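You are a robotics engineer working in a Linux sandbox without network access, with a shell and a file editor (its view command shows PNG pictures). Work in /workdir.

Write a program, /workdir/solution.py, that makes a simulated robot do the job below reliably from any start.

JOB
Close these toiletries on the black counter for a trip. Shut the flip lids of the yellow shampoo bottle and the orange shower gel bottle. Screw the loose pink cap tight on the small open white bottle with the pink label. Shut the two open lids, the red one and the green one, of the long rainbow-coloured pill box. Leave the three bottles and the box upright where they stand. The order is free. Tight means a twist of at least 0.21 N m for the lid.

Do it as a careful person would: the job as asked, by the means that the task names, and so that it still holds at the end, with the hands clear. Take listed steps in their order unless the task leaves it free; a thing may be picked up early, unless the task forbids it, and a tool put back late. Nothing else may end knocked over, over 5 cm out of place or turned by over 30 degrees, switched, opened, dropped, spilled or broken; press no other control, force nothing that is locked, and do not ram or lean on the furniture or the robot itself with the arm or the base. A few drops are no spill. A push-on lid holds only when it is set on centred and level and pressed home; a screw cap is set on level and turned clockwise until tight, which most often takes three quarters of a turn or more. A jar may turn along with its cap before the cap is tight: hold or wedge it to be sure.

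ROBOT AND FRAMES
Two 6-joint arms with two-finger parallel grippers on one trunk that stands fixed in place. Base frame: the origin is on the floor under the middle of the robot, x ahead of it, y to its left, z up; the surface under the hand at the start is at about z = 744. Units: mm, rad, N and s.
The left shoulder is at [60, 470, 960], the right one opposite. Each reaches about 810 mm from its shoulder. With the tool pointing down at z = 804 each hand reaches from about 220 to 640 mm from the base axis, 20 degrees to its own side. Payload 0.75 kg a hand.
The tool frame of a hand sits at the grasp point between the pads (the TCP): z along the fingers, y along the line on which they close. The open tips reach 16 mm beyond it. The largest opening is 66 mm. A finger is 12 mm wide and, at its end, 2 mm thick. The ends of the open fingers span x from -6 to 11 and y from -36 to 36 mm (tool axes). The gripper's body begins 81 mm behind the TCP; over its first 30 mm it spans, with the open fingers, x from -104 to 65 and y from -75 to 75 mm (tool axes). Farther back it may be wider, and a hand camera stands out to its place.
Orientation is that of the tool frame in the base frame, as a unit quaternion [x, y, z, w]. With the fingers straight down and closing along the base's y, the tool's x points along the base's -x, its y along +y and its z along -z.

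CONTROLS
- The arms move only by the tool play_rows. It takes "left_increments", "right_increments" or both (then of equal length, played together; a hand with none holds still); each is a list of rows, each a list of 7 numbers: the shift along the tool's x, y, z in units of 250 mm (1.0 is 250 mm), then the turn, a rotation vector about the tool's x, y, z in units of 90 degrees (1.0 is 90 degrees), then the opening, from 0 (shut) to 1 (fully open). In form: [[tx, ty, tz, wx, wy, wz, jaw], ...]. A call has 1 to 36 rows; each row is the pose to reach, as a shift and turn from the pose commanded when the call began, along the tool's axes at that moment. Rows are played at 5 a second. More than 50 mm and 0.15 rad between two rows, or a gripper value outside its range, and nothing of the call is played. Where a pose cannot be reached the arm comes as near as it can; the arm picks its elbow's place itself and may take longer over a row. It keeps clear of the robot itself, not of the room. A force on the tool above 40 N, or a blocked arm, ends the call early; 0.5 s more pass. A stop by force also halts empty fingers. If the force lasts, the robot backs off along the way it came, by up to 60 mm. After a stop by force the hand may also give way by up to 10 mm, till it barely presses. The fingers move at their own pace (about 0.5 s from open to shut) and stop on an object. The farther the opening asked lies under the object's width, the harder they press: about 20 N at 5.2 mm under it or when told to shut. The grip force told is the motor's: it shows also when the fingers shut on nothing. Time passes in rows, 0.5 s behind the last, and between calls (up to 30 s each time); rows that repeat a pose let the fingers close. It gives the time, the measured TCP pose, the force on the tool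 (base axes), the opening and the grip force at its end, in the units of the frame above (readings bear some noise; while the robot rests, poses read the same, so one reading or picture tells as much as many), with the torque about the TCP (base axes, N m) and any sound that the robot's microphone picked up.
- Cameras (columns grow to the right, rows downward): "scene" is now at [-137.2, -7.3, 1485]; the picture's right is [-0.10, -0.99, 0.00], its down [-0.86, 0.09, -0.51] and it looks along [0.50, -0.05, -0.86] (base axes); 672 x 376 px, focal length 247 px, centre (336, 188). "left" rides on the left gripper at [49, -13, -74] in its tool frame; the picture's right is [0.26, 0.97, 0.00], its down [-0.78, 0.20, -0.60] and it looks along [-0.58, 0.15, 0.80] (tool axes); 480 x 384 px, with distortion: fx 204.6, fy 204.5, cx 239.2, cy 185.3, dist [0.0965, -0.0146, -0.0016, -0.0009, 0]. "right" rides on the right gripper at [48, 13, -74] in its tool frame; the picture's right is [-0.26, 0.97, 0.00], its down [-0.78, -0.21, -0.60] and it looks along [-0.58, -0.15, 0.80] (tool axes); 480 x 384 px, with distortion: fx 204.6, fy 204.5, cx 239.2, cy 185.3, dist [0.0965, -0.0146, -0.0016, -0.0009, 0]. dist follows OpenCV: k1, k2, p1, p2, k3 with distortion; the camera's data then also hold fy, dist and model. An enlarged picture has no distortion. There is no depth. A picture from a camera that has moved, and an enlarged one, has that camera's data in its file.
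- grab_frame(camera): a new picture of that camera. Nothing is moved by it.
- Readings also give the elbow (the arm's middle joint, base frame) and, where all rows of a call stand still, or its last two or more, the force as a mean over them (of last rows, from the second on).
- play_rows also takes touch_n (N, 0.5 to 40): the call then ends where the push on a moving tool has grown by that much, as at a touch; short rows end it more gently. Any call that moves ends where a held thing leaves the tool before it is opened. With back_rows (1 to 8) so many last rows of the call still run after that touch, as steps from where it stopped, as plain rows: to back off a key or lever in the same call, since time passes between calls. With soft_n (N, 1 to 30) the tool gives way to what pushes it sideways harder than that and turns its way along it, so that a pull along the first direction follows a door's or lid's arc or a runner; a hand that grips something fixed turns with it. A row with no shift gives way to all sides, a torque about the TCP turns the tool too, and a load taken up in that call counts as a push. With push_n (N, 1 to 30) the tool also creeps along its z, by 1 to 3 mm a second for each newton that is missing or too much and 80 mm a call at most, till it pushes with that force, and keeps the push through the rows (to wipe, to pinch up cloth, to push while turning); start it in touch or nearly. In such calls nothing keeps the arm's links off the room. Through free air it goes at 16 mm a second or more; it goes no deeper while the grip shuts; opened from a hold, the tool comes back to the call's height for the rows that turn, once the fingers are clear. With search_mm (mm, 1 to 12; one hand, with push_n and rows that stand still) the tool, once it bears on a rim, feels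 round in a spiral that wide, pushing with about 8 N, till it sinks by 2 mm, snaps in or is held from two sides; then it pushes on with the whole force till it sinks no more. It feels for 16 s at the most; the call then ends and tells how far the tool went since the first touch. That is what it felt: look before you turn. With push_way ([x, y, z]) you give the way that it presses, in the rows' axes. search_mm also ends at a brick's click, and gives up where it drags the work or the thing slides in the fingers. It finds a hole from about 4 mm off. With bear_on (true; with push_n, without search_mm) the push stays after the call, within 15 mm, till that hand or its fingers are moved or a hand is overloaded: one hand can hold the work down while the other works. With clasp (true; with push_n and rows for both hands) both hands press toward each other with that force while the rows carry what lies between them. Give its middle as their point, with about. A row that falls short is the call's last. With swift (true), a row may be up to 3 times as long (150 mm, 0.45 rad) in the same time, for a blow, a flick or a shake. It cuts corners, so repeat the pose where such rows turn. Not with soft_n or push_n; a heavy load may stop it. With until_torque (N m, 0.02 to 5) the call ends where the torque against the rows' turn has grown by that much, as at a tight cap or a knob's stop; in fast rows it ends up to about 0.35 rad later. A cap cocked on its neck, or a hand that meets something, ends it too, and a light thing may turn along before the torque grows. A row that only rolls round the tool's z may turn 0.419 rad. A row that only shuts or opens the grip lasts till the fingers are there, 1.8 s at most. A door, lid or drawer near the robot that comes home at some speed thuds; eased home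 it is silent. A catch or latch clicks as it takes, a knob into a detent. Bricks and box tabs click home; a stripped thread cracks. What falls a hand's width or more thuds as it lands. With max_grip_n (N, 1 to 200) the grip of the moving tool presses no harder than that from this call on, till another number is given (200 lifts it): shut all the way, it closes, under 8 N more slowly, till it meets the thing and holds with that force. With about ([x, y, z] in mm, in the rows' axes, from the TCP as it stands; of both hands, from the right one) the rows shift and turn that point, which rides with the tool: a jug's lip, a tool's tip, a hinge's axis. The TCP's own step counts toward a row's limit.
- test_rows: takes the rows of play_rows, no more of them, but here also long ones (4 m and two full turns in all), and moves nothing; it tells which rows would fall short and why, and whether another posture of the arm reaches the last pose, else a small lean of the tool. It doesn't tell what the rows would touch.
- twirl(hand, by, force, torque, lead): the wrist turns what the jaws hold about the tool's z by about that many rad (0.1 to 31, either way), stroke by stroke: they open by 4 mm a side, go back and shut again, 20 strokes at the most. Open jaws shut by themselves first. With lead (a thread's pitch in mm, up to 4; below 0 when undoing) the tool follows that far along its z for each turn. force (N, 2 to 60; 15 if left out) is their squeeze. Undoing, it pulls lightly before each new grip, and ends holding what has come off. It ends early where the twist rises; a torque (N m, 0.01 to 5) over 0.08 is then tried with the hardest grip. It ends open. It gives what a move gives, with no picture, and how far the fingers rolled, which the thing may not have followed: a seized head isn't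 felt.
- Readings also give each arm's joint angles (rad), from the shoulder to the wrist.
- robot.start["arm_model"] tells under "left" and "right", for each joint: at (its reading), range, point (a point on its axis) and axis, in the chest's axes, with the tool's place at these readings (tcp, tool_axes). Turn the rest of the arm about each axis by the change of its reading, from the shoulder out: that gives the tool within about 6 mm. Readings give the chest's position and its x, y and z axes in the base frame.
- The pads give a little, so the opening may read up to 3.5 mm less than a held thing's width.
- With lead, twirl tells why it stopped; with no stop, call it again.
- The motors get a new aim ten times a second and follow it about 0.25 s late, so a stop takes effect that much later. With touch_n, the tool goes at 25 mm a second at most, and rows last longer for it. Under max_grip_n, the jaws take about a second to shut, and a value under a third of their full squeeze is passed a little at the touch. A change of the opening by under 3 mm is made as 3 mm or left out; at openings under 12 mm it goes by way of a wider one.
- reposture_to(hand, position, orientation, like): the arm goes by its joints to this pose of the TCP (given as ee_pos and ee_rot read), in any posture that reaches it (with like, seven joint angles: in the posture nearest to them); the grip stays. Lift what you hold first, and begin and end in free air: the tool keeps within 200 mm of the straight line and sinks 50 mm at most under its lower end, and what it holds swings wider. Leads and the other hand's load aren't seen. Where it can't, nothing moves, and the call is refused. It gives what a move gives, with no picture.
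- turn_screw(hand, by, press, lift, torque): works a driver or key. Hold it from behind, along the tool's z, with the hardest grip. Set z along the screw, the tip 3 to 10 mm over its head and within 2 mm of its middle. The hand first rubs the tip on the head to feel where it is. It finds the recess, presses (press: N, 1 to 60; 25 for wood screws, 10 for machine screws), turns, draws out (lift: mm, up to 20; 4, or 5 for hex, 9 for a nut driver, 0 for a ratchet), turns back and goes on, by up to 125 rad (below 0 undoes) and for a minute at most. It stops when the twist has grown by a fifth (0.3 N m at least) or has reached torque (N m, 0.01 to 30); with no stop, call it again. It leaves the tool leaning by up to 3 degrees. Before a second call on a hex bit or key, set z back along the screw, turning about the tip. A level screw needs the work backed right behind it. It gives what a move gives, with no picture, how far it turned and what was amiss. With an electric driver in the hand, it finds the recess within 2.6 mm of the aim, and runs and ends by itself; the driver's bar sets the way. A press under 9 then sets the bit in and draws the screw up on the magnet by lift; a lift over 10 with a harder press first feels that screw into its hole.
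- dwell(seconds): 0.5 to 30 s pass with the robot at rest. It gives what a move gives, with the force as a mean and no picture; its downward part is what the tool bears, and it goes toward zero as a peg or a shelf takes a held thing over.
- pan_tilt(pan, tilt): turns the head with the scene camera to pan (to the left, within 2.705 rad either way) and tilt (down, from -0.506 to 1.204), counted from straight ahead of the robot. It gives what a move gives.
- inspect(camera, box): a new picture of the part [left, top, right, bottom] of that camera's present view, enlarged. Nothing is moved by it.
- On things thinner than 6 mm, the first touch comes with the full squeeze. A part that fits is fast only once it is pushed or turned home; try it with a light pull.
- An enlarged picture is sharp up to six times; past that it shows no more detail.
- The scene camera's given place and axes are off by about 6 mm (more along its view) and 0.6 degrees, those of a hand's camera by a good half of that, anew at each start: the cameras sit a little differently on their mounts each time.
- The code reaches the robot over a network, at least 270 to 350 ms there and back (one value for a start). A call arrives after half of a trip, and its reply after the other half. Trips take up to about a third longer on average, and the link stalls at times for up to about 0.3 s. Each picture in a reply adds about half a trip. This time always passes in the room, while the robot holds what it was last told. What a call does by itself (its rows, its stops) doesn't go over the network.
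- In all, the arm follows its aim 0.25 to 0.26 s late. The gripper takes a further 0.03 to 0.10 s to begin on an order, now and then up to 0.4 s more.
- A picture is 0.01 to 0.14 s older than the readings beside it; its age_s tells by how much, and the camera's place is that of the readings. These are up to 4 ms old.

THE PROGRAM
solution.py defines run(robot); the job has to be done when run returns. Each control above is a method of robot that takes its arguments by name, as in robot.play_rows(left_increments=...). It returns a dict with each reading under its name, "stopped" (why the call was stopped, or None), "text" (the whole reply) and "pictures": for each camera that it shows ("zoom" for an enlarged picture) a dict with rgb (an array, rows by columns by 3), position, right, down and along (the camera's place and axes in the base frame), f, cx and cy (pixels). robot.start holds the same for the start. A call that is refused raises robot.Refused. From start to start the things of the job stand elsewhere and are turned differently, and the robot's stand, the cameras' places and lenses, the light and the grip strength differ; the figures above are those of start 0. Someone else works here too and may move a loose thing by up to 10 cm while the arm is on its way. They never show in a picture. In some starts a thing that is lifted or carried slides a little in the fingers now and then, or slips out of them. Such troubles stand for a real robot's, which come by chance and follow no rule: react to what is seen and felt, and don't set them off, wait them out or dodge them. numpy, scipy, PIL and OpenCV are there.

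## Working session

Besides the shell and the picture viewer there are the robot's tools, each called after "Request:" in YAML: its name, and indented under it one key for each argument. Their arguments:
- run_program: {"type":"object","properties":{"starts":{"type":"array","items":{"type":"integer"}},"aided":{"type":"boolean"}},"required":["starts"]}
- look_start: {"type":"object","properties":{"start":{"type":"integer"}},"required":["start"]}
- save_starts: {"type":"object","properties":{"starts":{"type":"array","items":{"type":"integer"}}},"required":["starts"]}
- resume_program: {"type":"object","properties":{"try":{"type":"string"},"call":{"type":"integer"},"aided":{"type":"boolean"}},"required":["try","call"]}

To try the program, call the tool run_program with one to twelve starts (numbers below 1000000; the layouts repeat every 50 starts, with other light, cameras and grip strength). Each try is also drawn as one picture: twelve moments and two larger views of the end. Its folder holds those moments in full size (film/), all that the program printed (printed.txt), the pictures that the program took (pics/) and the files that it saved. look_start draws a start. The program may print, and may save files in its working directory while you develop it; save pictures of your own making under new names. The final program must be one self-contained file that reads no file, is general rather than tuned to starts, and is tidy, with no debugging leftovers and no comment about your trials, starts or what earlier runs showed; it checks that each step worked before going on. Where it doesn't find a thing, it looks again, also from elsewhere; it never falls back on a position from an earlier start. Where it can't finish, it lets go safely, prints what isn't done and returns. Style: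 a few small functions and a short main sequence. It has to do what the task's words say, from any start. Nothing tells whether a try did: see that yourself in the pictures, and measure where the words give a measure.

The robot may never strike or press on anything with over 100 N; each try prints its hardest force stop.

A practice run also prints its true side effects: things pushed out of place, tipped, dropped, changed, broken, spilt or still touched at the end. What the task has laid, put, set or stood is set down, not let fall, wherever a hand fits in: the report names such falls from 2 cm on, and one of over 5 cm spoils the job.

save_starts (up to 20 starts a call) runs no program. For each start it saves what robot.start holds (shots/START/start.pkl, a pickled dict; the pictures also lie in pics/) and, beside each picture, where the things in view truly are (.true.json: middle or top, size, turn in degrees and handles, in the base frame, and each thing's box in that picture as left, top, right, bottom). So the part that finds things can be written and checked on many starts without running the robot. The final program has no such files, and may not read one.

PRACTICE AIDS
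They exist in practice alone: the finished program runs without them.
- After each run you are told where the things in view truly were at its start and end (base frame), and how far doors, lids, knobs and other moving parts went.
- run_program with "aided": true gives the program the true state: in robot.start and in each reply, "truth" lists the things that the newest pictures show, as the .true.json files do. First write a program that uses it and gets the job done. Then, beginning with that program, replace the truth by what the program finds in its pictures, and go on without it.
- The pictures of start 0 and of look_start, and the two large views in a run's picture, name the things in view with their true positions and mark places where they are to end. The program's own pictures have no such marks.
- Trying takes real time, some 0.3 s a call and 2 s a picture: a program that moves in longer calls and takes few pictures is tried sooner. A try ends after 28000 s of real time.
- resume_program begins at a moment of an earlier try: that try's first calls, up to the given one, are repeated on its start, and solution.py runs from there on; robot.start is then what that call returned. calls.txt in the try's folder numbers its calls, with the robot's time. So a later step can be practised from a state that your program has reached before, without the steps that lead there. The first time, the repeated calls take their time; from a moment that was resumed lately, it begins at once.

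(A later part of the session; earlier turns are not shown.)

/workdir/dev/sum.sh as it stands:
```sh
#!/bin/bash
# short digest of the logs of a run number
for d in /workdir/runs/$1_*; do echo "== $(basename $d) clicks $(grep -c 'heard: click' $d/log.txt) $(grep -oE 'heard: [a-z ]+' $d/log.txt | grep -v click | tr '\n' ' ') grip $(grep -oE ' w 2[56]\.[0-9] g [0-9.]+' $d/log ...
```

Request:
run_program:
  starts: [1,2,4,5,6,7,8,10,11,12]
  aided: true

```text
start 1: the program ran to its end; ended at 612 s after 388 calls; force stops 0; side effects: none; picture: runs/023_start1/film.png
truly, at the start (base frame, mm): junior shampoo bottle flip lid middle [460.0, 240.0, 958.0], turned to 50.0 degrees (shut 0.0, open 150.0); shower gel bottle flip lid middle [440.0, -220.0, 938.0], turned to 50.0 degrees (shut 0.0, open 150.0); polish remover bottle middle [491.0, 8.0, 810.0], turned 117.0 degrees; flip middle [400.0, -29.0, 789.0], turned to 80.0 degrees (shut 0.0, open 125.0); flip middle [338.0, -75.0, 789.0], turned to 80.0 degrees (shut 0.0, open 125.0); junior shampoo bottle middle [450.0, 240.0, 841.0], turned -90.0 degrees; flip middle [264.0, -107.0, 768.0], turned to -0.0 degrees (shut 0.0, open 125.0); flip middle [285.0, -91.0, 768.0], turned to -0.0 degrees (shut 0.0, open 125.0); flip middle [306.0, -76.0, 768.0], turned to -0.0 degrees (shut 0.0, open 125.0); shower gel bottle middle [430.0, -220.0, 832.0], turned -90.0 degrees; flip middle [347.0, -45.0, 768.0], turned to -0.0 degrees (shut 0.0, open 125.0); flip middle [368.0, -29.0, 768.0], turned to -0.0 degrees (shut 0.0, open 125.0); pill box middle [327.0, -61.0, 755.0], turned -143.0 degrees; lid middle [340.0, 40.0, 753.0], turned -90.0 degrees; spare pump head middle [572.0, 399.0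, 895.0], slid to -0.0 (shut 0.0, open 11.0); spare pump middle [580.0, 400.0, 813.0], turned -82.0 degrees
truly, at the end (base frame, mm): junior shampoo bottle flip lid middle [449.0, 240.0, 944.0], turned to -0.0 degrees (shut 0.0, open 150.0); shower gel bottle flip lid middle [429.0, -220.0, 924.0], turned to -0.0 degrees (shut 0.0, open 150.0); polish remover bottle middle [494.0, 7.0, 810.0], turned 118.0 degrees; flip middle [392.0, -8.0, 768.0], turned to -0.0 degrees (shut 0.0, open 125.0); flip middle [330.0, -54.0, 768.0], turned to -0.0 degrees (shut 0.0, open 125.0); junior shampoo bottle middle [450.0, 240.0, 841.0], turned -90.0 degrees; shower gel bottle middle [430.0, -220.0, 832.0], turned -90.0 degrees; spare pump head middle [572.0, 399.0, 895.0], slid to -0.0 (shut 0.0, open 11.0); spare pump middle [580.0, 400.0, 813.0], turned -82.0 degrees; flip middle [267.0, -101.0, 768.0], turned to -0.0 degrees (shut 0.0, open 125.0); flip middle [288.0, -85.0, 768.0], turned to -0.0 degrees (shut 0.0, open 125.0); flip middle [309.0, -70.0, 768.0], turned to -0.0 degrees (shut 0.0, open 125.0)
truly, parts that move: junior shampoo bottle flip lid turns from 0 (shut) to 150 (open) degrees: 50 at the start, -0 to 50 on the way, -0 at the end; shower gel bottle flip lid turns from 0 (shut) to 150 (open) degrees: 50 at the start, -0 to 50 on the way, -0 at the end; flip turns from 0 (shut) to 125 (open) degrees: 80 at the start, -0 to 80 on the way, -0 at the end; flip turns from 0 (shut) to 125 (open) degrees: 80 at the start, 80 to 80 on the way, 80 at the end; flip turns from 0 (shut) to 125 (open) degrees: -0 at the start, -0 to -0 on the way, -0 at the end; flip turns from 0 (shut) to 125 (open) degrees: -0 at the start, -0 to -0 on the way, -0 at the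 end; flip turns from 0 (shut) to 125 (open) degrees: -0 at the start, -0 to -0 on the way, -0 at the end; flip turns from 0 (shut) to 125 (open) degrees: -0 at the start, -0 to -0 on the way, -0 at the end
Everything is shut.

start 2: the program ran to its end; ended at 622 s after 381 calls; force stops 0; side effects: none; picture: runs/023_start2/film.png
truly, at the start (base frame, mm): junior shampoo bottle flip lid middle [410.0, 290.0, 958.0], turned to 50.0 degrees (shut 0.0, open 150.0); shower gel bottle flip lid middle [390.0, -170.0, 938.0], turned to 50.0 degrees (shut 0.0, open 150.0); polish remover bottle middle [408.0, 74.0, 810.0], turned 125.0 degrees; flip middle [274.0, 5.0, 789.0], turned to 80.0 degrees (shut 0.0, open 125.0); flip middle [343.0, -32.0, 789.0], turned to 80.0 degrees (shut 0.0, open 125.0); shower gel bottle middle [380.0, -170.0, 832.0], turned -90.0 degrees; flip middle [311.0, -36.0, 768.0], turned to -0.0 degrees (shut 0.0, open 125.0); flip middle [288.0, -24.0, 768.0], turned to -0.0 degrees (shut 0.0, open 125.0); flip middle [356.0, -61.0, 768.0], turned to -0.0 degrees (shut 0.0, open 125.0); flip middle [379.0, -74.0, 768.0], turned to -0.0 degrees (shut 0.0, open 125.0); pill box middle [334.0, -48.0, 755.0], turned -29.0 degrees; flip middle [402.0, -86.0, 768.0], turned to -0.0 degrees (shut 0.0, open 125.0); junior shampoo bottle middle [400.0, 290.0, 841.0], turned -90.0 degrees; lid middle [290.0, 90.0, 753.0], turned -90.0 degrees; sponge middle [530.0, -140.0, 760.0]; tumbler middle [540.0, 60.0, 790.0], turned -90.0 degrees
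truly, at the end (base frame, mm): junior shampoo bottle flip lid middle [400.0, 290.0, 944.0], turned to -0.0 degrees (shut 0.0, open 150.0); shower gel bottle flip lid middle [379.0, -170.0, 924.0], turned to -0.0 degrees (shut 0.0, open 150.0); polish remover bottle middle [409.0, 72.0, 810.0], turned 113.0 degrees; flip middle [265.0, -11.0, 768.0], turned to -0.0 degrees (shut 0.0, open 125.0); flip middle [334.0, -49.0, 768.0], turned to -0.0 degrees (shut 0.0, open 125.0); junior shampoo bottle middle [400.0, 290.0, 841.0], turned -90.0 degrees; spare pump head middle [522.0, 449.0, 895.0], slid to -0.0 (shut 0.0, open 11.0); shower gel bottle middle [380.0, -170.0, 832.0], turned -90.0 degrees; spare pump middle [530.0, 450.0, 813.0], turned -82.0 degrees; lid middle [409.0, 72.0, 872.0], turned 141.0 degrees; clear spare bottle middle [530.0, 450.0, 805.0], turned -82.0 degrees; blue refill cap middle [640.0, 350.0, 910.0], turned -98.0 degrees
truly, parts that move: junior shampoo bottle flip lid turns from 0 (shut) to 150 (open) degrees: 50 at the start, -0 to 50 on the way, -0 at the end; shower gel bottle flip lid turns from 0 (shut) to 150 (open) degrees: 50 at the start, -0 to 50 on the way, -0 at the end; flip turns from 0 (shut) to 125 (open) degrees: 80 at the start, -0 to 80 on the way, -0 at the end; flip turns from 0 (shut) to 125 (open) degrees: 80 at the start, -0 to 80 on the way, -0 at the end; flip turns from 0 (shut) to 125 (open) degrees: -0 at the start, -0 to -0 on the way, -0 at the end; flip turns from 0 (shut) to 125 (open) degrees: -0 at the start, -0 to -0 on the way, -0 at the end; flip turns from 0 (shut) to 125 (open) degrees: -0 at the start, -0 to -0 on the way, -0 at the end; flip turns from 0 (shut) to 125 (open) degrees: -0 at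 the start, -0 to -0 on the way, -0 at the end
Everything is shut.

start 4: the program ran to its end; ended at 552 s after 370 calls; force stops 0; side effects: none; picture: runs/023_start4/film.png
truly, at the start (base frame, mm): junior shampoo bottle flip lid middle [510.0, 240.0, 958.0], turned to 50.0 degrees (shut 0.0, open 150.0); shower gel bottle flip lid middle [490.0, -220.0, 938.0], turned to 50.0 degrees (shut 0.0, open 150.0); polish remover bottle middle [496.0, -65.0, 810.0], turned -94.0 degrees; flip middle [392.0, -117.0, 789.0], turned to 80.0 degrees (shut 0.0, open 125.0); flip middle [401.0, -195.0, 789.0], turned to 80.0 degrees (shut 0.0, open 125.0); shower gel bottle middle [480.0, -220.0, 832.0], turned -90.0 degrees; flip middle [376.0, -145.0, 768.0], turned to -0.0 degrees (shut 0.0, open 125.0); flip middle [379.0, -171.0, 768.0], turned to -0.0 degrees (shut 0.0, open 125.0); flip middle [385.0, -223.0, 768.0], turned to -0.0 degrees (shut 0.0, open 125.0); flip middle [388.0, -249.0, 768.0], turned to -0.0 degrees (shut 0.0, open 125.0); pill box middle [383.0, -197.0, 755.0], turned -83.0 degrees; flip middle [391.0, -275.0, 768.0], turned to -0.0 degrees (shut 0.0, open 125.0); lid middle [390.0, 40.0, 753.0], turned -90.0 degrees; spare pump head middle [622.0, 399.0, 895.0], slid to -0.0 (shut 0.0, open 11.0); spare pump middle [630.0, 400.0, 813.0], turned -82.0 degrees; sponge middle [630.0, -190.0, 760.0]
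truly, at the end (base frame, mm): junior shampoo bottle flip lid middle [500.0, 240.0, 944.0], turned to -0.0 degrees (shut 0.0, open 150.0); shower gel bottle flip lid middle [480.0, -220.0, 924.0], turned to -0.0 degrees (shut 0.0, open 150.0); polish remover bottle middle [498.0, -67.0, 810.0], turned -96.0 degrees; flip middle [373.0, -119.0, 768.0], turned to -0.0 degrees (shut 0.0, open 125.0); flip middle [383.0, -197.0, 768.0], turned to -0.0 degrees (shut 0.0, open 125.0); flip middle [392.0, -274.0, 768.0], turned to -0.0 degrees (shut 0.0, open 125.0); flip middle [389.0, -248.0, 768.0], turned to -0.0 degrees (shut 0.0, open 125.0); flip middle [386.0, -222.0, 768.0], turned to -0.0 degrees (shut 0.0, open 125.0); junior shampoo bottle middle [500.0, 240.0, 841.0], turned -90.0 degrees; shower gel bottle middle [480.0, -220.0, 832.0], turned -90.0 degrees; flip middle [379.0, -171.0, 768.0], turned to -0.0 degrees (shut 0.0, open 125.0); pill box middle [383.0, -196.0, 755.0], turned -83.0 degrees; flip middle [376.0, -145.0, 768.0], turned to -0.0 degrees (shut 0.0, open 125.0); spare pump head middle [622.0, 399.0, 895.0], slid to -0.0 (shut 0.0, open 11.0)
truly, parts that move: junior shampoo bottle flip lid turns from 0 (shut) to 150 (open) degrees: 50 at the start, -0 to 50 on the way, -0 at the end; shower gel bottle flip lid turns from 0 (shut) to 150 (open) degrees: 50 at the start, -0 to 50 on the way, -0 at the end; flip turns from 0 (shut) to 125 (open) degrees: 80 at the start, -0 to 80 on the way, -0 at the end; flip turns from 0 (shut) to 125 (open) degrees: 80 at the start, 80 to 80 on the way, 80 at the end; flip turns from 0 (shut) to 125 (open) degrees: -0 at the start, -0 to -0 on the way, -0 at the end; flip turns from 0 (shut) to 125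 (open) degrees: -0 at the start, -0 to -0 on the way, -0 at the end; flip turns from 0 (shut) to 125 (open) degrees: -0 at the start, -0 to -0 on the way, -0 at the end; flip turns from 0 (shut) to 125 (open) degrees: -0 at the start, -0 to -0 on the way, -0 at the end
Everything is shut.

start 5: the program ran to its end; ended at 556 s after 378 calls; force stops 0; side effects: none; picture: runs/023_start5/film.png
truly, at the start (base frame, mm): junior shampoo bottle flip lid middle [510.0, 290.0, 958.0], turned to 50.0 degrees (shut 0.0, open 150.0); shower gel bottle flip lid middle [490.0, -170.0, 938.0], turned to 50.0 degrees (shut 0.0, open 150.0); polish remover bottle middle [469.0, 64.0, 810.0], turned 177.0 degrees; flip middle [302.0, -207.0, 789.0], turned to 80.0 degrees (shut 0.0, open 125.0); flip middle [350.0, -145.0, 789.0], turned to 80.0 degrees (shut 0.0, open 125.0); shower gel bottle middle [480.0, -170.0, 832.0], turned -90.0 degrees; flip middle [333.0, -198.0, 768.0], turned to -0.0 degrees (shut 0.0, open 125.0); flip middle [349.0, -177.0, 768.0], turned to -0.0 degrees (shut 0.0, open 125.0); flip middle [381.0, -136.0, 768.0], turned to -0.0 degrees (shut 0.0, open 125.0); flip middle [396.0, -115.0, 768.0], turned to -0.0 degrees (shut 0.0, open 125.0); pill box middle [364.0, -156.0, 755.0], turned 52.0 degrees; flip middle [412.0, -95.0, 768.0], turned to -0.0 degrees (shut 0.0, open 125.0); spare pump head middle [622.0, 449.0, 895.0], slid to -0.0 (shut 0.0, open 11.0); spare pump middle [630.0, 450.0, 813.0], turned -82.0 degrees
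truly, at the end (base frame, mm): junior shampoo bottle flip lid middle [500.0, 290.0, 944.0], turned to -0.0 degrees (shut 0.0, open 150.0); shower gel bottle flip lid middle [480.0, -170.0, 924.0], turned to -0.0 degrees (shut 0.0, open 150.0); polish remover bottle middle [472.0, 62.0, 810.0], turned 176.0 degrees; flip middle [318.0, -218.0, 768.0], turned to -0.0 degrees (shut 0.0, open 125.0); flip middle [365.0, -156.0, 768.0], turned to -0.0 degrees (shut 0.0, open 125.0); junior shampoo bottle middle [500.0, 290.0, 841.0], turned -90.0 degrees; flip middle [333.0, -198.0, 768.0], turned to -0.0 degrees (shut 0.0, open 125.0); flip middle [349.0, -177.0, 768.0], turned to -0.0 degrees (shut 0.0, open 125.0); shower gel bottle middle [480.0, -170.0, 832.0], turned -90.0 degrees; pill box middle [364.0, -156.0, 755.0], turned 52.0 degrees; flip middle [381.0, -136.0, 768.0], turned to -0.0 degrees (shut 0.0, open 125.0); spare pump head middle [622.0, 449.0, 895.0], slid to -0.0 (shut 0.0, open 11.0); flip middle [397.0, -115.0, 768.0], turned to -0.0 degrees (shut 0.0, open 125.0); lid middle [472.0, 62.0, 872.0], turned 153.0 degrees
truly, parts that move: junior shampoo bottle flip lid turns from 0 (shut) to 150 (open) degrees: 50 at the start, -0 to 50 on the way, -0 at the end; shower gel bottle flip lid turns from 0 (shut) to 150 (open) degrees: 50 at the start, -0 to 50 on the way, -0 at the end; flip turns from 0 (shut) to 125 (open) degrees: 80 at the start, -0 to 80 on the way, -0 at the end; flip turns from 0 (shut) to 125 (open) degrees: 80 at the start, 80 to 80 on the way, 80 at the end; flip turns from 0 (shut) to 125 (open) degrees: -0 at the start, -0 to -0 on the way, -0 at the end; flip turns from 0 (shut) to 125 (open) degrees: -0 at the start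, -0 to -0 on the way, -0 at the end; flip turns from 0 (shut) to 125 (open) degrees: -0 at the start, -0 to -0 on the way, -0 at the end; flip turns from 0 (shut) to 125 (open) degrees: -0 at the start, -0 to -0 on the way, -0 at the end
Everything is shut.

start 6: the program ran to its end; ended at 545 s after 371 calls; force stops 0; side effects: none; picture: runs/023_start6/film.png
truly, at the start (base frame, mm): junior shampoo bottle flip lid middle [460.0, 240.0, 958.0], turned to 50.0 degrees (shut 0.0, open 150.0); shower gel bottle flip lid middle [440.0, -220.0, 938.0], turned to 50.0 degrees (shut 0.0, open 150.0); polish remover bottle middle [513.0, 23.0, 810.0], turned 93.0 degrees; flip middle [374.0, -155.0, 789.0], turned to 80.0 degrees (shut 0.0, open 125.0); flip middle [328.0, -219.0, 789.0], turned to 80.0 degrees (shut 0.0, open 125.0); shower gel bottle middle [430.0, -220.0, 832.0], turned -90.0 degrees; flip middle [329.0, -186.0, 768.0], turned to -0.0 degrees (shut 0.0, open 125.0); flip middle [344.0, -165.0, 768.0], turned to -0.0 degrees (shut 0.0, open 125.0); flip middle [298.0, -228.0, 768.0], turned to -0.0 degrees (shut 0.0, open 125.0); lid middle [340.0, 40.0, 753.0], turned -90.0 degrees; flip middle [283.0, -250.0, 768.0], turned to -0.0 degrees (shut 0.0, open 125.0); pill box middle [314.0, -208.0, 755.0], turned -126.0 degrees; flip middle [267.0, -271.0, 768.0], turned to -0.0 degrees (shut 0.0, open 125.0); junior shampoo bottle middle [450.0, 240.0, 841.0], turned -90.0 degrees; sponge middle [580.0, -190.0, 760.0]; tumbler middle [590.0, 10.0, 790.0], turned -90.0 degrees
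truly, at the end (base frame, mm): junior shampoo bottle flip lid middle [450.0, 240.0, 944.0], turned to -0.0 degrees (shut 0.0, open 150.0); shower gel bottle flip lid middle [429.0, -220.0, 924.0], turned to -0.0 degrees (shut 0.0, open 150.0); polish remover bottle middle [511.0, 22.0, 810.0], turned 91.0 degrees; flip middle [360.0, -142.0, 768.0], turned to -0.0 degrees (shut 0.0, open 125.0); flip middle [314.0, -205.0, 768.0], turned to -0.0 degrees (shut 0.0, open 125.0); flip middle [268.0, -268.0, 768.0], turned to -0.0 degrees (shut 0.0, open 125.0); flip middle [284.0, -247.0, 768.0], turned to -0.0 degrees (shut 0.0, open 125.0); junior shampoo bottle middle [450.0, 240.0, 841.0], turned -90.0 degrees; flip middle [299.0, -226.0, 768.0], turned to -0.0 degrees (shut 0.0, open 125.0); shower gel bottle middle [430.0, -220.0, 832.0], turned -90.0 degrees; spare pump head middle [572.0, 399.0, 895.0], slid to -0.0 (shut 0.0, open 11.0); flip middle [330.0, -184.0, 768.0], turned to -0.0 degrees (shut 0.0, open 125.0); pill box middle [315.0, -206.0, 755.0], turned -126.0 degrees; flip middle [345.0, -163.0, 768.0], turned to -0.0 degrees (shut 0.0, open 125.0); spare pump middle [580.0, 400.0, 813.0], turned -82.0 degrees
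truly, parts that move: junior shampoo bottle flip lid turns from 0 (shut) to 150 (open) degrees: 50 at the start, -0 to 50 on the way, -0 at the end; shower gel bottle flip lid turns from 0 (shut) to 150 (open) degrees: 50 at the start, -0 to 50 on the way, -0 at the end; flip turns from 0 (shut) to 125 (open) degrees: 80 at the start, 76.1 to 80 on the way, 76.1 at the end; flip turns from 0 (shut) to 125 (open) degrees: 80 at the start, 80 to 80 on the way, 80 at the end; flip turns from 0 (shut) to 125 (open) degrees: -0 at the start, -0 to -0 on the way, -0 at the end; flip turns from 0 (shut) to 125 (open) degrees: -0 at the start, -0 to -0 on the way, -0 at the end; flip turns from 0 (shut) to 125 (open) degrees: -0 at the start, -0 to -0 on the way, -0 at the end; flip turns from 0 (shut) to 125 (open) degrees: -0 at the start, -0 to -0 on the way, -0 at the end
Everything is shut.

start 7: the program ran to its end; ended at 571 s after 370 calls; force stops 0; side effects: none; picture: runs/023_start7/film.png
truly, at the start (base frame, mm): junior shampoo bottle flip lid middle [510.0, 340.0, 958.0], turned to 50.0 degrees (shut 0.0, open 150.0); shower gel bottle flip lid middle [490.0, -120.0, 938.0], turned to 50.0 degrees (shut 0.0, open 150.0); polish remover bottle middle [423.0, 77.0, 810.0], turned 3.0 degrees; flip middle [404.0, -197.0, 789.0], turned to 80.0 degrees (shut 0.0, open 125.0); flip middle [380.0, -123.0, 789.0], turned to 80.0 degrees (shut 0.0, open 125.0); shower gel bottle middle [480.0, -120.0, 832.0], turned -90.0 degrees; flip middle [406.0, -141.0, 768.0], turned to -0.0 degrees (shut 0.0, open 125.0); flip middle [414.0, -166.0, 768.0], turned to -0.0 degrees (shut 0.0, open 125.0); flip middle [390.0, -92.0, 768.0],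 turned to -0.0 degrees (shut 0.0, open 125.0); flip middle [382.0, -67.0, 768.0], turned to -0.0 degrees (shut 0.0, open 125.0); flip middle [374.0, -43.0, 768.0], turned to -0.0 degrees (shut 0.0, open 125.0); pill box middle [397.0, -117.0, 755.0], turned 108.0 degrees; spare pump head middle [622.0, 499.0, 895.0], slid to -0.0 (shut 0.0, open 11.0); spare pump middle [630.0, 500.0, 813.0], turned -82.0 degrees
truly, at the end (base frame, mm): junior shampoo bottle flip lid middle [500.0, 340.0, 944.0], turned to -0.0 degrees (shut 0.0, open 150.0); shower gel bottle flip lid middle [480.0, -120.0, 924.0], turned to -0.0 degrees (shut 0.0, open 150.0); polish remover bottle middle [422.0, 79.0, 810.0], turned 3.0 degrees; flip middle [423.0, -190.0, 768.0], turned to -0.0 degrees (shut 0.0, open 125.0); flip middle [399.0, -116.0, 768.0], turned to -0.0 degrees (shut 0.0, open 125.0); junior shampoo bottle middle [500.0, 340.0, 841.0], turned -90.0 degrees; lid middle [422.0, 79.0, 872.0], turned 51.0 degrees; flip middle [415.0, -166.0, 768.0], turned to -0.0 degrees (shut 0.0, open 125.0); flip middle [407.0, -141.0, 768.0], turned to -0.0 degrees (shut 0.0, open 125.0); shower gel bottle middle [480.0, -120.0, 832.0], turned -90.0 degrees; spare pump head middle [622.0, 499.0, 895.0], slid to -0.0 (shut 0.0, open 11.0)
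truly, parts that move: junior shampoo bottle flip lid turns from 0 (shut) to 150 (open) degrees: 50 at the start, -0 to 50 on the way, -0 at the end; shower gel bottle flip lid turns from 0 (shut) to 150 (open) degrees: 50 at the start, -0 to 50 on the way, -0 at the end; flip turns from 0 (shut) to 125 (open) degrees: 80 at the start, 80 to 80 on the way, 80 at the end; flip turns from 0 (shut) to 125 (open) degrees: 80 at the start, 80 to 80 on the way, 80 at the end; flip turns from 0 (shut) to 125 (open) degrees: -0 at the start, -0 to -0 on the way, -0 at the end; flip turns from 0 (shut) to 125 (open) degrees: -0 at the start, -0 to -0 on the way, -0 at the end; flip turns from 0 (shut) to 125 (open) degrees: -0 at the start, -0 to -0 on the way, -0 at the end; flip turns from 0 (shut) to 125 (open) degrees: -0 at the start, -0 to -0 on the way, -0 at the end
Everything is shut.

start 8: the program ran to its end; ended at 716 s after 488 calls; force stops 0; side effects: none; picture: runs/023_start8/film.png
truly, at the start (base frame, mm): junior shampoo bottle flip lid middle [410.0, 290.0, 958.0], turned to 50.0 degrees (shut 0.0, open 150.0); shower gel bottle flip lid middle [390.0, -170.0, 938.0], turned to 50.0 degrees (shut 0.0, open 150.0); polish remover bottle middle [262.0, 23.0, 810.0], turned -42.0 degrees; flip middle [257.0, -226.0, 789.0], turned to 80.0 degrees (shut 0.0, open 125.0); flip middle [279.0, -151.0, 789.0], turned to 80.0 degrees (shut 0.0, open 125.0); shower gel bottle middle [380.0, -170.0, 832.0], turned -90.0 degrees; lid middle [290.0, 90.0, 753.0], turned -90.0 degrees; junior shampoo bottle middle [400.0, 290.0, 841.0], turned -90.0 degrees; flip middle [282.0, -206.0, 768.0], turned to -0.0 degrees (shut 0.0, open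 125.0); flip middle [290.0, -181.0, 768.0], turned to -0.0 degrees (shut 0.0, open 125.0); scrubbing brush middle [577.0, -250.0, 786.0], turned 5.0 degrees; flip middle [304.0, -131.0, 768.0], turned to -0.0 degrees (shut 0.0, open 125.0); pill box middle [296.0, -156.0, 755.0], turned 74.0 degrees; flip middle [319.0, -81.0, 768.0], turned to -0.0 degrees (shut 0.0, open 125.0); flip middle [311.0, -106.0, 768.0], turned to -0.0 degrees (shut 0.0, open 125.0); sponge middle [530.0, -140.0, 760.0]
truly, at the end (base frame, mm): junior shampoo bottle flip lid middle [400.0, 290.0, 944.0], turned to -0.0 degrees (shut 0.0, open 150.0); shower gel bottle flip lid middle [379.0, -170.0, 924.0], turned to -0.0 degrees (shut 0.0, open 150.0); polish remover bottle middle [261.0, 21.0, 810.0], turned -49.0 degrees; flip middle [278.0, -229.0, 768.0], turned to -0.0 degrees (shut 0.0, open 125.0); flip middle [300.0, -154.0, 768.0], turned to -0.0 degrees (shut 0.0, open 125.0); junior shampoo bottle middle [400.0, 290.0, 841.0], turned -90.0 degrees; spare pump head middle [522.0, 449.0, 895.0], slid to -0.0 (shut 0.0, open 11.0); shower gel bottle middle [380.0, -170.0, 832.0], turned -90.0 degrees; flip middle [285.0, -204.0, 768.0], turned to -0.0 degrees (shut 0.0, open 125.0); flip middle [293.0, -179.0, 768.0], turned to -0.0 degrees (shut 0.0, open 125.0); spare pump middle [530.0, 450.0, 813.0], turned -82.0 degrees; pill box middle [299.0, -154.0, 755.0], turned 74.0 degrees; flip middle [307.0, -129.0, 768.0], turned to -0.0 degrees (shut 0.0, open 125.0); lid middle [261.0, 21.0, 872.0], turned 129.0 degrees; clear spare bottle middle [530.0, 450.0, 805.0], turned -82.0 degrees; flip middle [314.0, -104.0, 768.0], turned to -0.0 degrees (shut 0.0, open 125.0)
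truly, parts that move: junior shampoo bottle flip lid turns from 0 (shut) to 150 (open) degrees: 50 at the start, -0 to 50 on the way, -0 at the end; shower gel bottle flip lid turns from 0 (shut) to 150 (open) degrees: 50 at the start, -0 to 50 on the way, -0 at the end; flip turns from 0 (shut) to 125 (open) degrees: 80 at the start, -0 to 80 on the way, -0 at the end; flip turns from 0 (shut) to 125 (open) degrees: 80 at the start, 80 to 80 on the way, 80 at the end; flip turns from 0 (shut) to 125 (open) degrees: -0 at the start, -0 to -0 on the way, -0 at the end; flip turns from 0 (shut) to 125 (open) degrees: -0 at the start, -0 to -0 on the way, -0 at the end; flip turns from 0 (shut) to 125 (open) degrees: -0 at the start, -0 to -0 on the way, -0 at the end; flip turns from 0 (shut) to 125 (open) degrees: -0 at the start, -0 to -0 on the way, -0 at the end
Starting the step over: the pink cap has slid in the fingers.
Everything is shut.

start 10: the program ran to its end; ended at 575 s after 392 calls; force stops 0; side effects: none; picture: runs/023_start10/film.png
truly, at the start (base frame, mm): junior shampoo bottle flip lid middle [460.0, 340.0, 958.0], turned to 50.0 degrees (shut 0.0, open 150.0); shower gel bottle flip lid middle [440.0, -120.0, 938.0], turned to 50.0 degrees (shut 0.0, open 150.0); polish remover bottle middle [509.0, 180.0, 810.0], turned 83.0 degrees; flip middle [387.0, -8.0, 789.0], turned to 80.0 degrees (shut 0.0, open 125.0); flip middle [349.0, -76.0, 789.0], turned to 80.0 degrees (shut 0.0, open 125.0); shower gel bottle middle [430.0, -120.0, 832.0], turned -90.0 degrees; flip middle [319.0, -89.0, 768.0], turned to -0.0 degrees (shut 0.0, open 125.0); flip middle [345.0, -44.0, 768.0], turned to -0.0 degrees (shut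 0.0, open 125.0); flip middle [307.0, -112.0, 768.0], turned to -0.0 degrees (shut 0.0, open 125.0); flip middle [358.0, -21.0, 768.0], turned to -0.0 degrees (shut 0.0, open 125.0); flip middle [294.0, -134.0, 768.0], turned to -0.0 degrees (shut 0.0, open 125.0); pill box middle [333.0, -67.0, 755.0], turned -120.0 degrees; lid middle [340.0, 140.0, 753.0], turned -90.0 degrees; spare pump head middle [572.0, 499.0, 895.0], slid to -0.0 (shut 0.0, open 11.0); sponge middle [580.0, -90.0, 760.0]
truly, at the end (base frame, mm): junior shampoo bottle flip lid middle [450.0, 340.0, 944.0], turned to -0.0 degrees (shut 0.0, open 150.0); shower gel bottle flip lid middle [429.0, -120.0, 924.0], turned to -0.0 degrees (shut 0.0, open 150.0); polish remover bottle middle [509.0, 178.0, 810.0], turned 83.0 degrees; flip middle [374.0, 9.0, 768.0], turned to -0.0 degrees (shut 0.0, open 125.0); flip middle [336.0, -58.0, 768.0], turned to -0.0 degrees (shut 0.0, open 125.0); junior shampoo bottle middle [450.0, 340.0, 841.0], turned -90.0 degrees; lid middle [509.0, 178.0, 872.0], turned 86.0 degrees; spare pump head middle [572.0, 499.0, 895.0], slid to -0.0 (shut 0.0, open 11.0); flip middle [297.0, -126.0, 768.0], turned to -0.0 degrees (shut 0.0, open 125.0); shower gel bottle middle [430.0, -120.0, 832.0], turned -90.0 degrees; flip middle [310.0, -104.0, 768.0], turned to -0.0 degrees (shut 0.0, open 125.0); spare pump middle [580.0, 500.0, 813.0], turned -82.0 degrees; flip middle [323.0, -81.0, 768.0], turned to -0.0 degrees (shut 0.0, open 125.0)
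truly, parts that move: junior shampoo bottle flip lid turns from 0 (shut) to 150 (open) degrees: 50 at the start, -0 to 50 on the way, -0 at the end; shower gel bottle flip lid turns from 0 (shut) to 150 (open) degrees: 50 at the start, -0 to 50 on the way, -0 at the end; flip turns from 0 (shut) to 125 (open) degrees: 80 at the start, 79.1 to 80 on the way, 79.1 at the end; flip turns from 0 (shut) to 125 (open) degrees: 80 at the start, 80 to 80 on the way, 80 at the end; flip turns from 0 (shut) to 125 (open) degrees: -0 at the start, -0 to -0 on the way, -0 at the end; flip turns from 0 (shut) to 125 (open) degrees: -0 at the start, -0 to -0 on the way, -0 at the end; flip turns from 0 (shut) to 125 (open) degrees: -0 at the start, -0 to -0 on the way, -0 at the end; flip turns from 0 (shut) to 125 (open) degrees: -0 at the start, -0 to -0 on the way, -0 at the end
Everything is shut.

start 11: the program ran to its end; ended at 569 s after 372 calls; force stops 0; side effects: none; picture: runs/023_start11/film.png
truly, at the start (base frame, mm): junior shampoo bottle flip lid middle [460.0, 290.0, 958.0], turned to 50.0 degrees (shut 0.0, open 150.0); shower gel bottle flip lid middle [440.0, -170.0, 938.0], turned to 50.0 degrees (shut 0.0, open 150.0); polish remover bottle middle [481.0, 49.0, 810.0], turned 88.0 degrees; flip middle [291.0, 24.0, 789.0], turned to 80.0 degrees (shut 0.0, open 125.0); flip middle [359.0, -14.0, 789.0], turned to 80.0 degrees (shut 0.0, open 125.0); shower gel bottle middle [430.0, -170.0, 832.0], turned -90.0 degrees; flip middle [327.0, -18.0, 768.0], turned to -0.0 degrees (shut 0.0, open 125.0); flip middle [304.0, -5.0, 768.0], turned to -0.0 degrees (shut 0.0, open 125.0); flip middle [372.0, -44.0, 768.0], turned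 to -0.0 degrees (shut 0.0, open 125.0); flip middle [395.0, -56.0, 768.0], turned to -0.0 degrees (shut 0.0, open 125.0); pill box middle [350.0, -30.0, 755.0], turned -29.0 degrees; flip middle [417.0, -69.0, 768.0], turned to -0.0 degrees (shut 0.0, open 125.0); lid middle [340.0, 90.0, 753.0], turned -90.0 degrees; junior shampoo bottle middle [450.0, 290.0, 841.0], turned -90.0 degrees; sponge middle [580.0, -140.0, 760.0]
truly, at the end (base frame, mm): junior shampoo bottle flip lid middle [450.0, 290.0, 944.0], turned to -0.0 degrees (shut 0.0, open 150.0); shower gel bottle flip lid middle [429.0, -170.0, 924.0], turned to -0.0 degrees (shut 0.0, open 150.0); polish remover bottle middle [479.0, 47.0, 810.0], turned 86.0 degrees; flip middle [283.0, 4.0, 768.0], turned to -0.0 degrees (shut 0.0, open 125.0); flip middle [351.0, -34.0, 768.0], turned to -0.0 degrees (shut 0.0, open 125.0); junior shampoo bottle middle [450.0, 290.0, 841.0], turned -90.0 degrees; shower gel bottle middle [430.0, -170.0, 832.0], turned -90.0 degrees; spare pump head middle [572.0, 449.0, 895.0], slid to -0.0 (shut 0.0, open 11.0); spare pump middle [580.0, 450.0, 813.0], turned -82.0 degrees
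truly, parts that move: junior shampoo bottle flip lid turns from 0 (shut) to 150 (open) degrees: 50 at the start, -0 to 50 on the way, -0 at the end; shower gel bottle flip lid turns from 0 (shut) to 150 (open) degrees: 50 at the start, -0 to 50 on the way, -0 at the end; flip turns from 0 (shut) to 125 (open) degrees: 80 at the start, -0 to 80 on the way, -0 at the end; flip turns from 0 (shut) to 125 (open) degrees: 80 at the start, 80 to 80 on the way, 80 at the end; flip turns from 0 (shut) to 125 (open) degrees: -0 at the start, -0 to -0 on the way, -0 at the end; flip turns from 0 (shut) to 125 (open) degrees: -0 at the start, -0 to -0 on the way, -0 at the end; flip turns from 0 (shut) to 125 (open) degrees: -0 at the start, -0 to -0 on the way, -0 at the end; flip turns from 0 (shut) to 125 (open) degrees: -0 at the start, -0 to -0 on the way, -0 at the end
Everything is shut.

start 12: the program ran to its end; ended at 726 s after 480 calls; force stops 0; side effects: none; picture: runs/023_start12/film.png
truly, at the start (base frame, mm): junior shampoo bottle flip lid middle [460.0, 290.0, 958.0], turned to 50.0 degrees (shut 0.0, open 150.0); shower gel bottle flip lid middle [440.0, -170.0, 938.0], turned to 50.0 degrees (shut 0.0, open 150.0); polish remover bottle middle [475.0, -17.0, 810.0], turned -137.0 degrees; flip middle [352.0, -11.0, 789.0], turned to 80.0 degrees (shut 0.0, open 125.0); flip middle [346.0, -88.0, 789.0], turned to 80.0 degrees (shut 0.0, open 125.0); shower gel bottle middle [430.0, -170.0, 832.0], turned -90.0 degrees; flip middle [325.0, -113.0, 768.0], turned to -0.0 degrees (shut 0.0, open 125.0); flip middle [323.0, -139.0, 768.0], turned to -0.0 degrees (shut 0.0, open 125.0); flip middle [321.0, -165.0, 768.0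], turned to -0.0 degrees (shut 0.0, open 125.0); flip middle [329.0, -61.0, 768.0], turned to -0.0 degrees (shut 0.0, open 125.0); flip middle [331.0, -35.0, 768.0], turned to -0.0 degrees (shut 0.0, open 125.0); pill box middle [328.0, -87.0, 755.0], turned -94.0 degrees; lid middle [340.0, 90.0, 753.0], turned -90.0 degrees; spare pump head middle [572.0, 449.0, 895.0], slid to -0.0 (shut 0.0, open 11.0); spare pump middle [580.0, 450.0, 813.0], turned -82.0 degrees; soap pump head middle [554.0, 939.0, 755.0], slid to -0.0 (shut 0.0, open 11.0)
truly, at the end (base frame, mm): junior shampoo bottle flip lid middle [450.0, 290.0, 944.0], turned to -0.0 degrees (shut 0.0, open 150.0); shower gel bottle flip lid middle [430.0, -170.0, 924.0], turned to -0.0 degrees (shut 0.0, open 150.0); polish remover bottle middle [474.0, -17.0, 810.0], turned 82.0 degrees; flip middle [333.0, -8.0, 768.0], turned to -0.0 degrees (shut 0.0, open 125.0); flip middle [327.0, -86.0, 768.0], turned to -0.0 degrees (shut 0.0, open 125.0); junior shampoo bottle middle [450.0, 290.0, 841.0], turned -90.0 degrees; shower gel bottle middle [430.0, -170.0, 832.0], turned -90.0 degrees; flip middle [321.0, -164.0, 768.0], turned to -0.0 degrees (shut 0.0, open 125.0); spare pump head middle [572.0, 449.0, 895.0], slid to -0.0 (shut 0.0, open 11.0); flip middle [323.0, -138.0, 768.0], turned to -0.0 degrees (shut 0.0, open 125.0); flip middle [325.0, -112.0, 768.0], turned to -0.0 degrees (shut 0.0, open 125.0); spare pump middle [580.0, 450.0, 813.0], turned -82.0 degrees
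truly, parts that move: junior shampoo bottle flip lid turns from 0 (shut) to 150 (open) degrees: 50 at the start, -0 to 50 on the way, -0 at the end; shower gel bottle flip lid turns from 0 (shut) to 150 (open) degrees: 50 at the start, -0 to 50 on the way, -0 at the end; flip turns from 0 (shut) to 125 (open) degrees: 80 at the start, 80 to 80 on the way, 80 at the end; flip turns from 0 (shut) to 125 (open) degrees: 80 at the start, 80 to 80 on the way, 80 at the end; flip turns from 0 (shut) to 125 (open) degrees: -0 at the start, -0 to -0 on the way, -0 at the end; flip turns from 0 (shut) to 125 (open) degrees: -0 at the start, -0 to -0 on the way, -0 at the end; flip turns from 0 (shut) to 125 (open) degrees: -0 at the start, -0 to -0 on the way, -0 at the end; flip turns from 0 (shut) to 125 (open) degrees: -0 at the start, -0 to -0 on the way, -0 at the end
Starting the step over: the pink cap does not sit on the white bottle.
Everything is shut.
```

```bash
cd /workdir; dev/sum.sh 023
```

```text
== 023_start1 clicks 2  grip 33.3
 AIM off [3.7 0.4] fit 0.44; off [ 0.1 -0.6] fit 0.65;| SETON True searched rim 122.0| TWIST 0.41 at 1.88|

== 023_start10 clicks 2  grip 20.6
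 AIM off [-1.4 1.5] fit 0.40; off [-0. -0.5] fit 0.54;| SETON True direct rim 121.3| TWIST 0.36 at -2.21|

== 023_start11 clicks 2  grip 24.4
 AIM off [-2.8 2.4] fit 0.50; off [0.1 0.3] fit 0.51;| SETON True direct rim 122.8| TWIST 0.38 at 1.89|

== 023_start12 clicks 2  grip 33.6
 AIM off [-1.5 1.1] fit 0.41; off [-0.1 0.9] fit 0.61;| SETON True searched rim 120.4| TWIST 0.47 at 1.97|PRINT Starting the step over: the does not sit on the .| AIM off [-0.9 1. ] fit 0.40; off [-0.6 2.8] fit 0.51;| SETON True direct rim 123.8| TWIST 0.37 at 1.79|

== 023_start2 clicks 2  grip 33.1
 AIM off [-1.6 1.3] fit 0.40; off [ 0.3 -1.2] fit 0.51;| SETON True searched rim 121.6| TWIST 0.37 at 2.06|

== 023_start4 clicks 2  grip 24.1
 AIM off [-2.5 1.6] fit 0.44; off [-0.1 0.7] fit 0.53;| SETON True searched rim 121.2| TWIST 0.39 at 1.94|

== 023_start5 clicks 2  grip 31.7
 AIM off [2.7 0.8] fit 0.36; off [ 0.6 -2.1] fit 0.53;| SETON True direct rim 121.8| TWIST 0.38 at 1.82|

== 023_start6 clicks 2  grip 26.9
 AIM off [0.4 1. ] fit 0.48; off [ 1.1 -0.7] fit 0.46;| SETON True searched rim 123.6| TWIST 0.36 at 2.02|

== 023_start7 clicks 2  grip 32.2
 AIM off [ 1.5 -0.9] fit 0.41; off [-1.1 0.8] fit 0.41;| SETON True searched rim 121.2| TWIST 0.41 at 1.92|

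== 023_start8 clicks 2  grip 22.0
 AIM off [ 3.2 -2.7] fit 0.50; off [-0.3 5.4] fit 0.58;|PRINT Starting the step over: the has slid in the fingers.| AIM off [ 2.1 -0.4] fit 0.47; off [0.2 1.9] fit 0.62;| SETON True direct rim 121.1| TWIST 0.39 at 1.97|
```

```bash
cd /workdir && awk '/TWIST 0.47/{f=1} /AIM/{if(f) exit} f' runs/023_start12/log.txt | grep -vE "repos|learn" | sed -E 's/ g [0-9.]+//; s/ err \[[^]]*\] [0-9.]+//; s/polish remover //' | cut -c1-130 | head -n 64; grep -E "air pink|cap_near" runs/023_start{1,2,4,5,6,7,8,10,11}/log.txt | awk 'NR%4==3||NR%4==0' | cut -d: -f2 | paste - - | cut -c1-120
```

```text
   TWIST 0.47 at 1.97
#339 529.9 play_2 l [337.8 147.2 875.5]  tilt 4.5 F [ 6.4 -6.9  2. ] Mz 0.03 w 65.7 q6 -2.01   
#340 531.7 play_5 l [334.6 149.2 923.5] tilt 4.2 F [-0.9  1.  -9.1] Mz 0.0 w 65.7 q6 -2.05   
#341 533.6 play_5 l [ 325.9  154.  1046.9] tilt 4.6 F [-0.5  1.2 -7.7] Mz -0.04 w 65.7 q6 -2.02   
#343 536.8 play_2 l [ 240.8  370.8 1087. ]  tilt 34.8 F [7.8 0.1 7.3] Mz -0.14 w 65.7 q6 -1.11   
#344 538.2 play_2 r [339.4 156.3 816.2]  tilt 84.3 F [ 0.3 -0.7 -0.7] Mz -0.04 w 65.7 q6 0.06   
#345 540.0 play_5 r [324.  109.4 821.2] tilt 84.2 F [  6.   12.6 -12.4] Mz 0.05 w 65.7 q6 0.10   
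#346 543.3 play_12 r [ 321.1  102.9 1106.7] tilt 84.8 F [ 1.3 -0.4 -9.3] Mz 0.06 w 65.7 q6 0.02   
#348 547.4 play_2 r [ 242.1 -370.7 1086.9]  tilt 35.0 F [7.  3.2 5.3] Mz -0.2 w 65.7 q6 -1.15   
   TRUTH bottle [333.0, 159.0, 811.0, -175.0, 2] 
   TRUTH lid [334.0, 157.0, 872.0, 29.0, 2] 
   TRUTH bottle [335.0, 162.0, 811.0, -176.0, 2] 
   TRUTH lid [336.0, 163.0, 872.0, 28.0, 2] 
   TRUTH bottle [331.0, 162.0, 811.0, -178.0, 2] 
   TRUTH lid [330.0, 162.0, 872.0, 26.0, 2] 
   TRUTH bottle [333.0, 163.0, 811.0, -180.0, 2] 
   TRUTH lid [333.0, 164.0, 872.0, 24.0, 2] 
   TRUTH bottle [331.0, 161.0, 811.0, 179.0, 2] 
   TRUTH lid [330.0, 160.0, 872.0, 23.0, 2] 
   TRUTH bottle [335.0, 160.0, 811.0, 178.0, 2] 
   TRUTH lid [336.0, 159.0, 872.0, 22.0, 2] 
   TRUTH bottle [335.0, 160.0, 811.0, 174.0, 2] 
   TRUTH lid [336.0, 160.0, 872.0, 18.0, 2] 
   TRUTH bottle [331.0, 160.0, 811.0, 173.0, 2] 
   TRUTH lid [330.0, 160.0, 872.0, 17.0, 2] 
   TRUTH bottle [333.0, 163.0, 811.0, 172.0, 2] 
   TRUTH lid [333.0, 165.0, 872.0, 16.0, 2] 
    357 sight white bottle [336.7 160.9]  [0.31, 0.21, 0.24]
   TRUTH bottle [332.0, 162.0, 811.0, 169.0, 2] 
   TRUTH lid [330.0, 163.0, 872.0, 13.0, 2] 
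   TRUTH bottle [335.0, 161.0, 811.0, 167.0, 2] 
   TRUTH lid [337.0, 161.0, 872.0, 11.0, 2] 
   TRUTH bottle [331.0, 160.0, 811.0, 166.0, 2] 
   TRUTH lid [330.0, 159.0, 872.0, 10.0, 2] 
    cap_near off [ 1.9 -3.6 -8.9]
    360 air pink cap [338.6 157.3]  [0.53, 0.66, 0.08]
PRINT Starting the step over: the pink cap does not sit on the white bottle.
#362 556.2 play_2 l [ 240.3  371.  1086.2]  tilt 34.9 F [ 3.3 -0.3  1.5] Mz -0.05 w 65.7 q6 -1.11   
#364 558.5 play_2 r [ 240.8 -370.8 1085.7]  tilt 34.9 F [4.6 1.1 1.4] Mz -0.06 w 65.7 q6 -1.15   
   TRUTH bottle [334.0, 163.0, 811.0, 151.0, 2] 
   TRUTH lid [336.0, 164.0, 872.0, -5.0, 2] 
   TRUTH bottle [332.0, 160.0, 811.0, 149.0, 2] 
   TRUTH lid [331.0, 158.0, 872.0, -7.0, 2] 
   TRUTH bottle [334.0, 162.0, 811.0, 148.0, 1] 
   TRUTH lid [335.0, 163.0, 872.0, -8.0, 1] 
   SURVEY {'shampoo': 1.62, 'shower': 1.6, 'pill': 1.71, 'white': 1.23}
   TRUTH bottle [334.0, 163.0, 811.0, 146.0, 2] 
   TRUTH lid [334.0, 164.0, 872.0, -10.0, 2] 
   TRUTH bottle [334.0, 159.0, 811.0, 145.0, 1] 
   TRUTH lid [334.0, 158.0, 872.0, -11.0, 1] 
   TRUTH bottle [333.0, 163.0, 811.0, 143.0, 1] 
   TRUTH lid [333.0, 164.0, 872.0, -13.0, 1] 
    370 sight white bottle [335.4 160.5]  [0.45, 0.28, 0.3]
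   TRUTH bottle [333.0, 163.0, 811.0, 141.0, 2] 
   TRUTH lid [332.0, 164.0, 872.0, -15.0, 2] 
   TRUTH bottle [334.0, 160.0, 811.0, 140.0, 1] 
   TRUTH lid [335.0, 158.0, 872.0, -16.0, 1] 
   TRUTH bottle [332.0, 159.0, 811.0, 139.0, 2] 
   TRUTH lid [332.0, 158.0, 872.0, -17.0, 2] 
    cap_near off [ 3.5 -2.1 -4.8]
    373 air pink cap [338.9 158.5]  [0.05, 0.83, 0.28]
   PLAN hold the white bottle right z [0.4, 0.91, -0.1] x [-0.04, -0.09, -1.0] cost 4.4 q [1.2, 1.0, 1.4, -0.1, -0.7, 0.0]
   TRUTH bottle [332.0, 162.0, 811.0, 126.0, 2] 
   TRUTH lid [330.0, 163.0, 872.0, -30.0, 2] 
    cap_near off [ 0.4  0.1 -3.6]	    350 air pink cap [341.  137.5]  [0.71, 0.54, 0.26]
    cap_near off [ 0.4  0.3 -4.7]	    343 air pink cap [391.3 153.4]  [0.47, 0.66, 0.65]
    cap_near off [ 0.6 -0.2 -3.1]	    338 air pink cap [394.5 103.6]  [0.64, 0.65, 0.73]
    cap_near off [ 0.5  0.6 -2.9]	    340 air pink cap [370.  115.5]  [0.59, 0.34, 0.34]
    cap_near off [ 1.   0.2 -5.9]	    339 air pink cap [324.9 113.9]  [0.47, 0.73, 0.06]
    cap_near off [ 0.2 -0.3 -2.8]	    338 air pink cap [398.8 126.2]  [0.34, 0.73, 0.52]
    cap_near off [23.7 21.7 -4.5]	    341 air pink cap [280.1 148.9]  [0.0, 0.02, 0.0]
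    cap_near off [10.5  7.4  2.1]	    203 air pink cap [522.3 186.3]  [0.0, -0.0, 0.02]
    cap_near off [  7.6  -5.  -12. ]	    206 air pink cap [477.9  44.7]  [0.01, 0.03, 0.08]
```

```bash
cd /workdir && awk '/PLAN take/{f=1} /PRINT/{if(f) exit} f' runs/023_start8/log.txt | grep -vE "repos" | sed -E 's/ g [0-9.]+//; s/polish remover //' | cut -c1-130 | head -n 40; grep -E "TRUTH lid" runs/023_start8/log.txt | head -12 | cut -c14-60 | tr '\n' ' '
```

```text
   PLAN take the pink cap left z [0.0, -0.0, -1.0] x [-0.69, 0.73, -0.0] cost 2.1 q [0.8, 0.3, 2.3, -0.0, 0.5, -0.1]
   TRUTH bottle [266.0, 123.0, 811.0, -45.0, 1] 
    289 confirm pink cap [274.  264.6]  [0.67, 0.66, 0.0]
#290 437.4 play_9 l [271.2 264.  815.8] err [-2.7 -0.5  1.3] 0.8 tilt 0.8 F [ 1.8 -2.5  8.1] Mz 0.01 w 65.6 q6 -0.05   
   learn left tcp shift [-0.3  0.2 -1.9] rms 0.65 0.8s
    295 confirm pink cap [273.8 264.5]  [0.25, 0.59, 0.0]
#296 444.1 play_4 l [274.9 264.3 781.1] err [ 1.1 -0.2 -1.4] 0.4 tilt 0.4 F [ 0.1 -2.2  6.9] Mz -0.03 w 65.6 q6 -0.07   
#297 445.1 play_1 l [275.  265.5 773.2] err [ 1.2  1.  -0.3] 0.3 tilt 0.3 F [ 2.6 -1.3  7.4] Mz 0.1 w 65.6 q6 -0.07   
#298 446.2 play_1 l [274.2 263.7 769.8] err [ 0.4 -0.8  1.3] 0.1 tilt 0.1 F [-5.4  7.9  6.6] Mz 0.02 w 65.6 q6 -0.06   
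#299 447.2 play_1 l [271.8 265.4 763.6] err [-2.   0.9 -0.9] 0.2 tilt 0.1 F [ 3.5 -2.4  6.5] Mz 0.07 w 65.6 q6 -0.06   
#300 448.3 play_1 l [271.9 265.5 763.6]  tilt 0.3 F [ 0.6  2.4 -2.2] Mz 0.09 w 65.6 q6 -0.04   
#301 449.9 play_2 l [271.6 264.6 763.6]  tilt 0.1 F [ 1.9 -2.3 -1.3] Mz -0.03 w 26.2 q6 -0.05   
#302 452.9 play_11 l [273.1 264.3 920.7] err [-0.7 -0.3 -1.8] 0.3 tilt 0.3 F [  2.1  -1.  -10.1] Mz 0.0 w 26.2 q6 -0.05   
#303 459.0 play_26 l [255.7 130.3 922.8] err [0.2 1.4 0.3] 0.6 tilt 0.3 F [-6.4 12.1 -0.4] Mz -0.03 w 25.2 q6 2.73   
#304 460.2 play_2 l [238.1 165.9 923.8] err [ 0.8 -2.   1.3] 0.5 tilt 0.4 F [  7.  -14.3  -1. ] Mz -0.01 w 25.2 q6 2.74   
#305 461.4 play_1 l [237.9 166.3 923.4]  tilt 0.5 F [ 0.  -0.7 -0.8] Mz 0.03 w 25.2 q6 2.74   
   TRUTH lid [245.0, 169.0, 913.0, 55.0, 2] 
   AIM white bottle off [ 3.2 -2.7] fit 0.50; pink cap off [-0.3  5.4] fit 0.58;
[286.0, 261.0, 753.0, -89.0, 0]  [245.0, 169.0, 913.0, 55.0, 2]  [288.0, 254.0, 753.0, -90.0, 0]  [247.0, 164.0, 908.0, 35.0, 0]  [269.0, 124.0, 872.0, 133.0, 0]  [261.0, 21.0, 872.0, 129.0, 0]  
```

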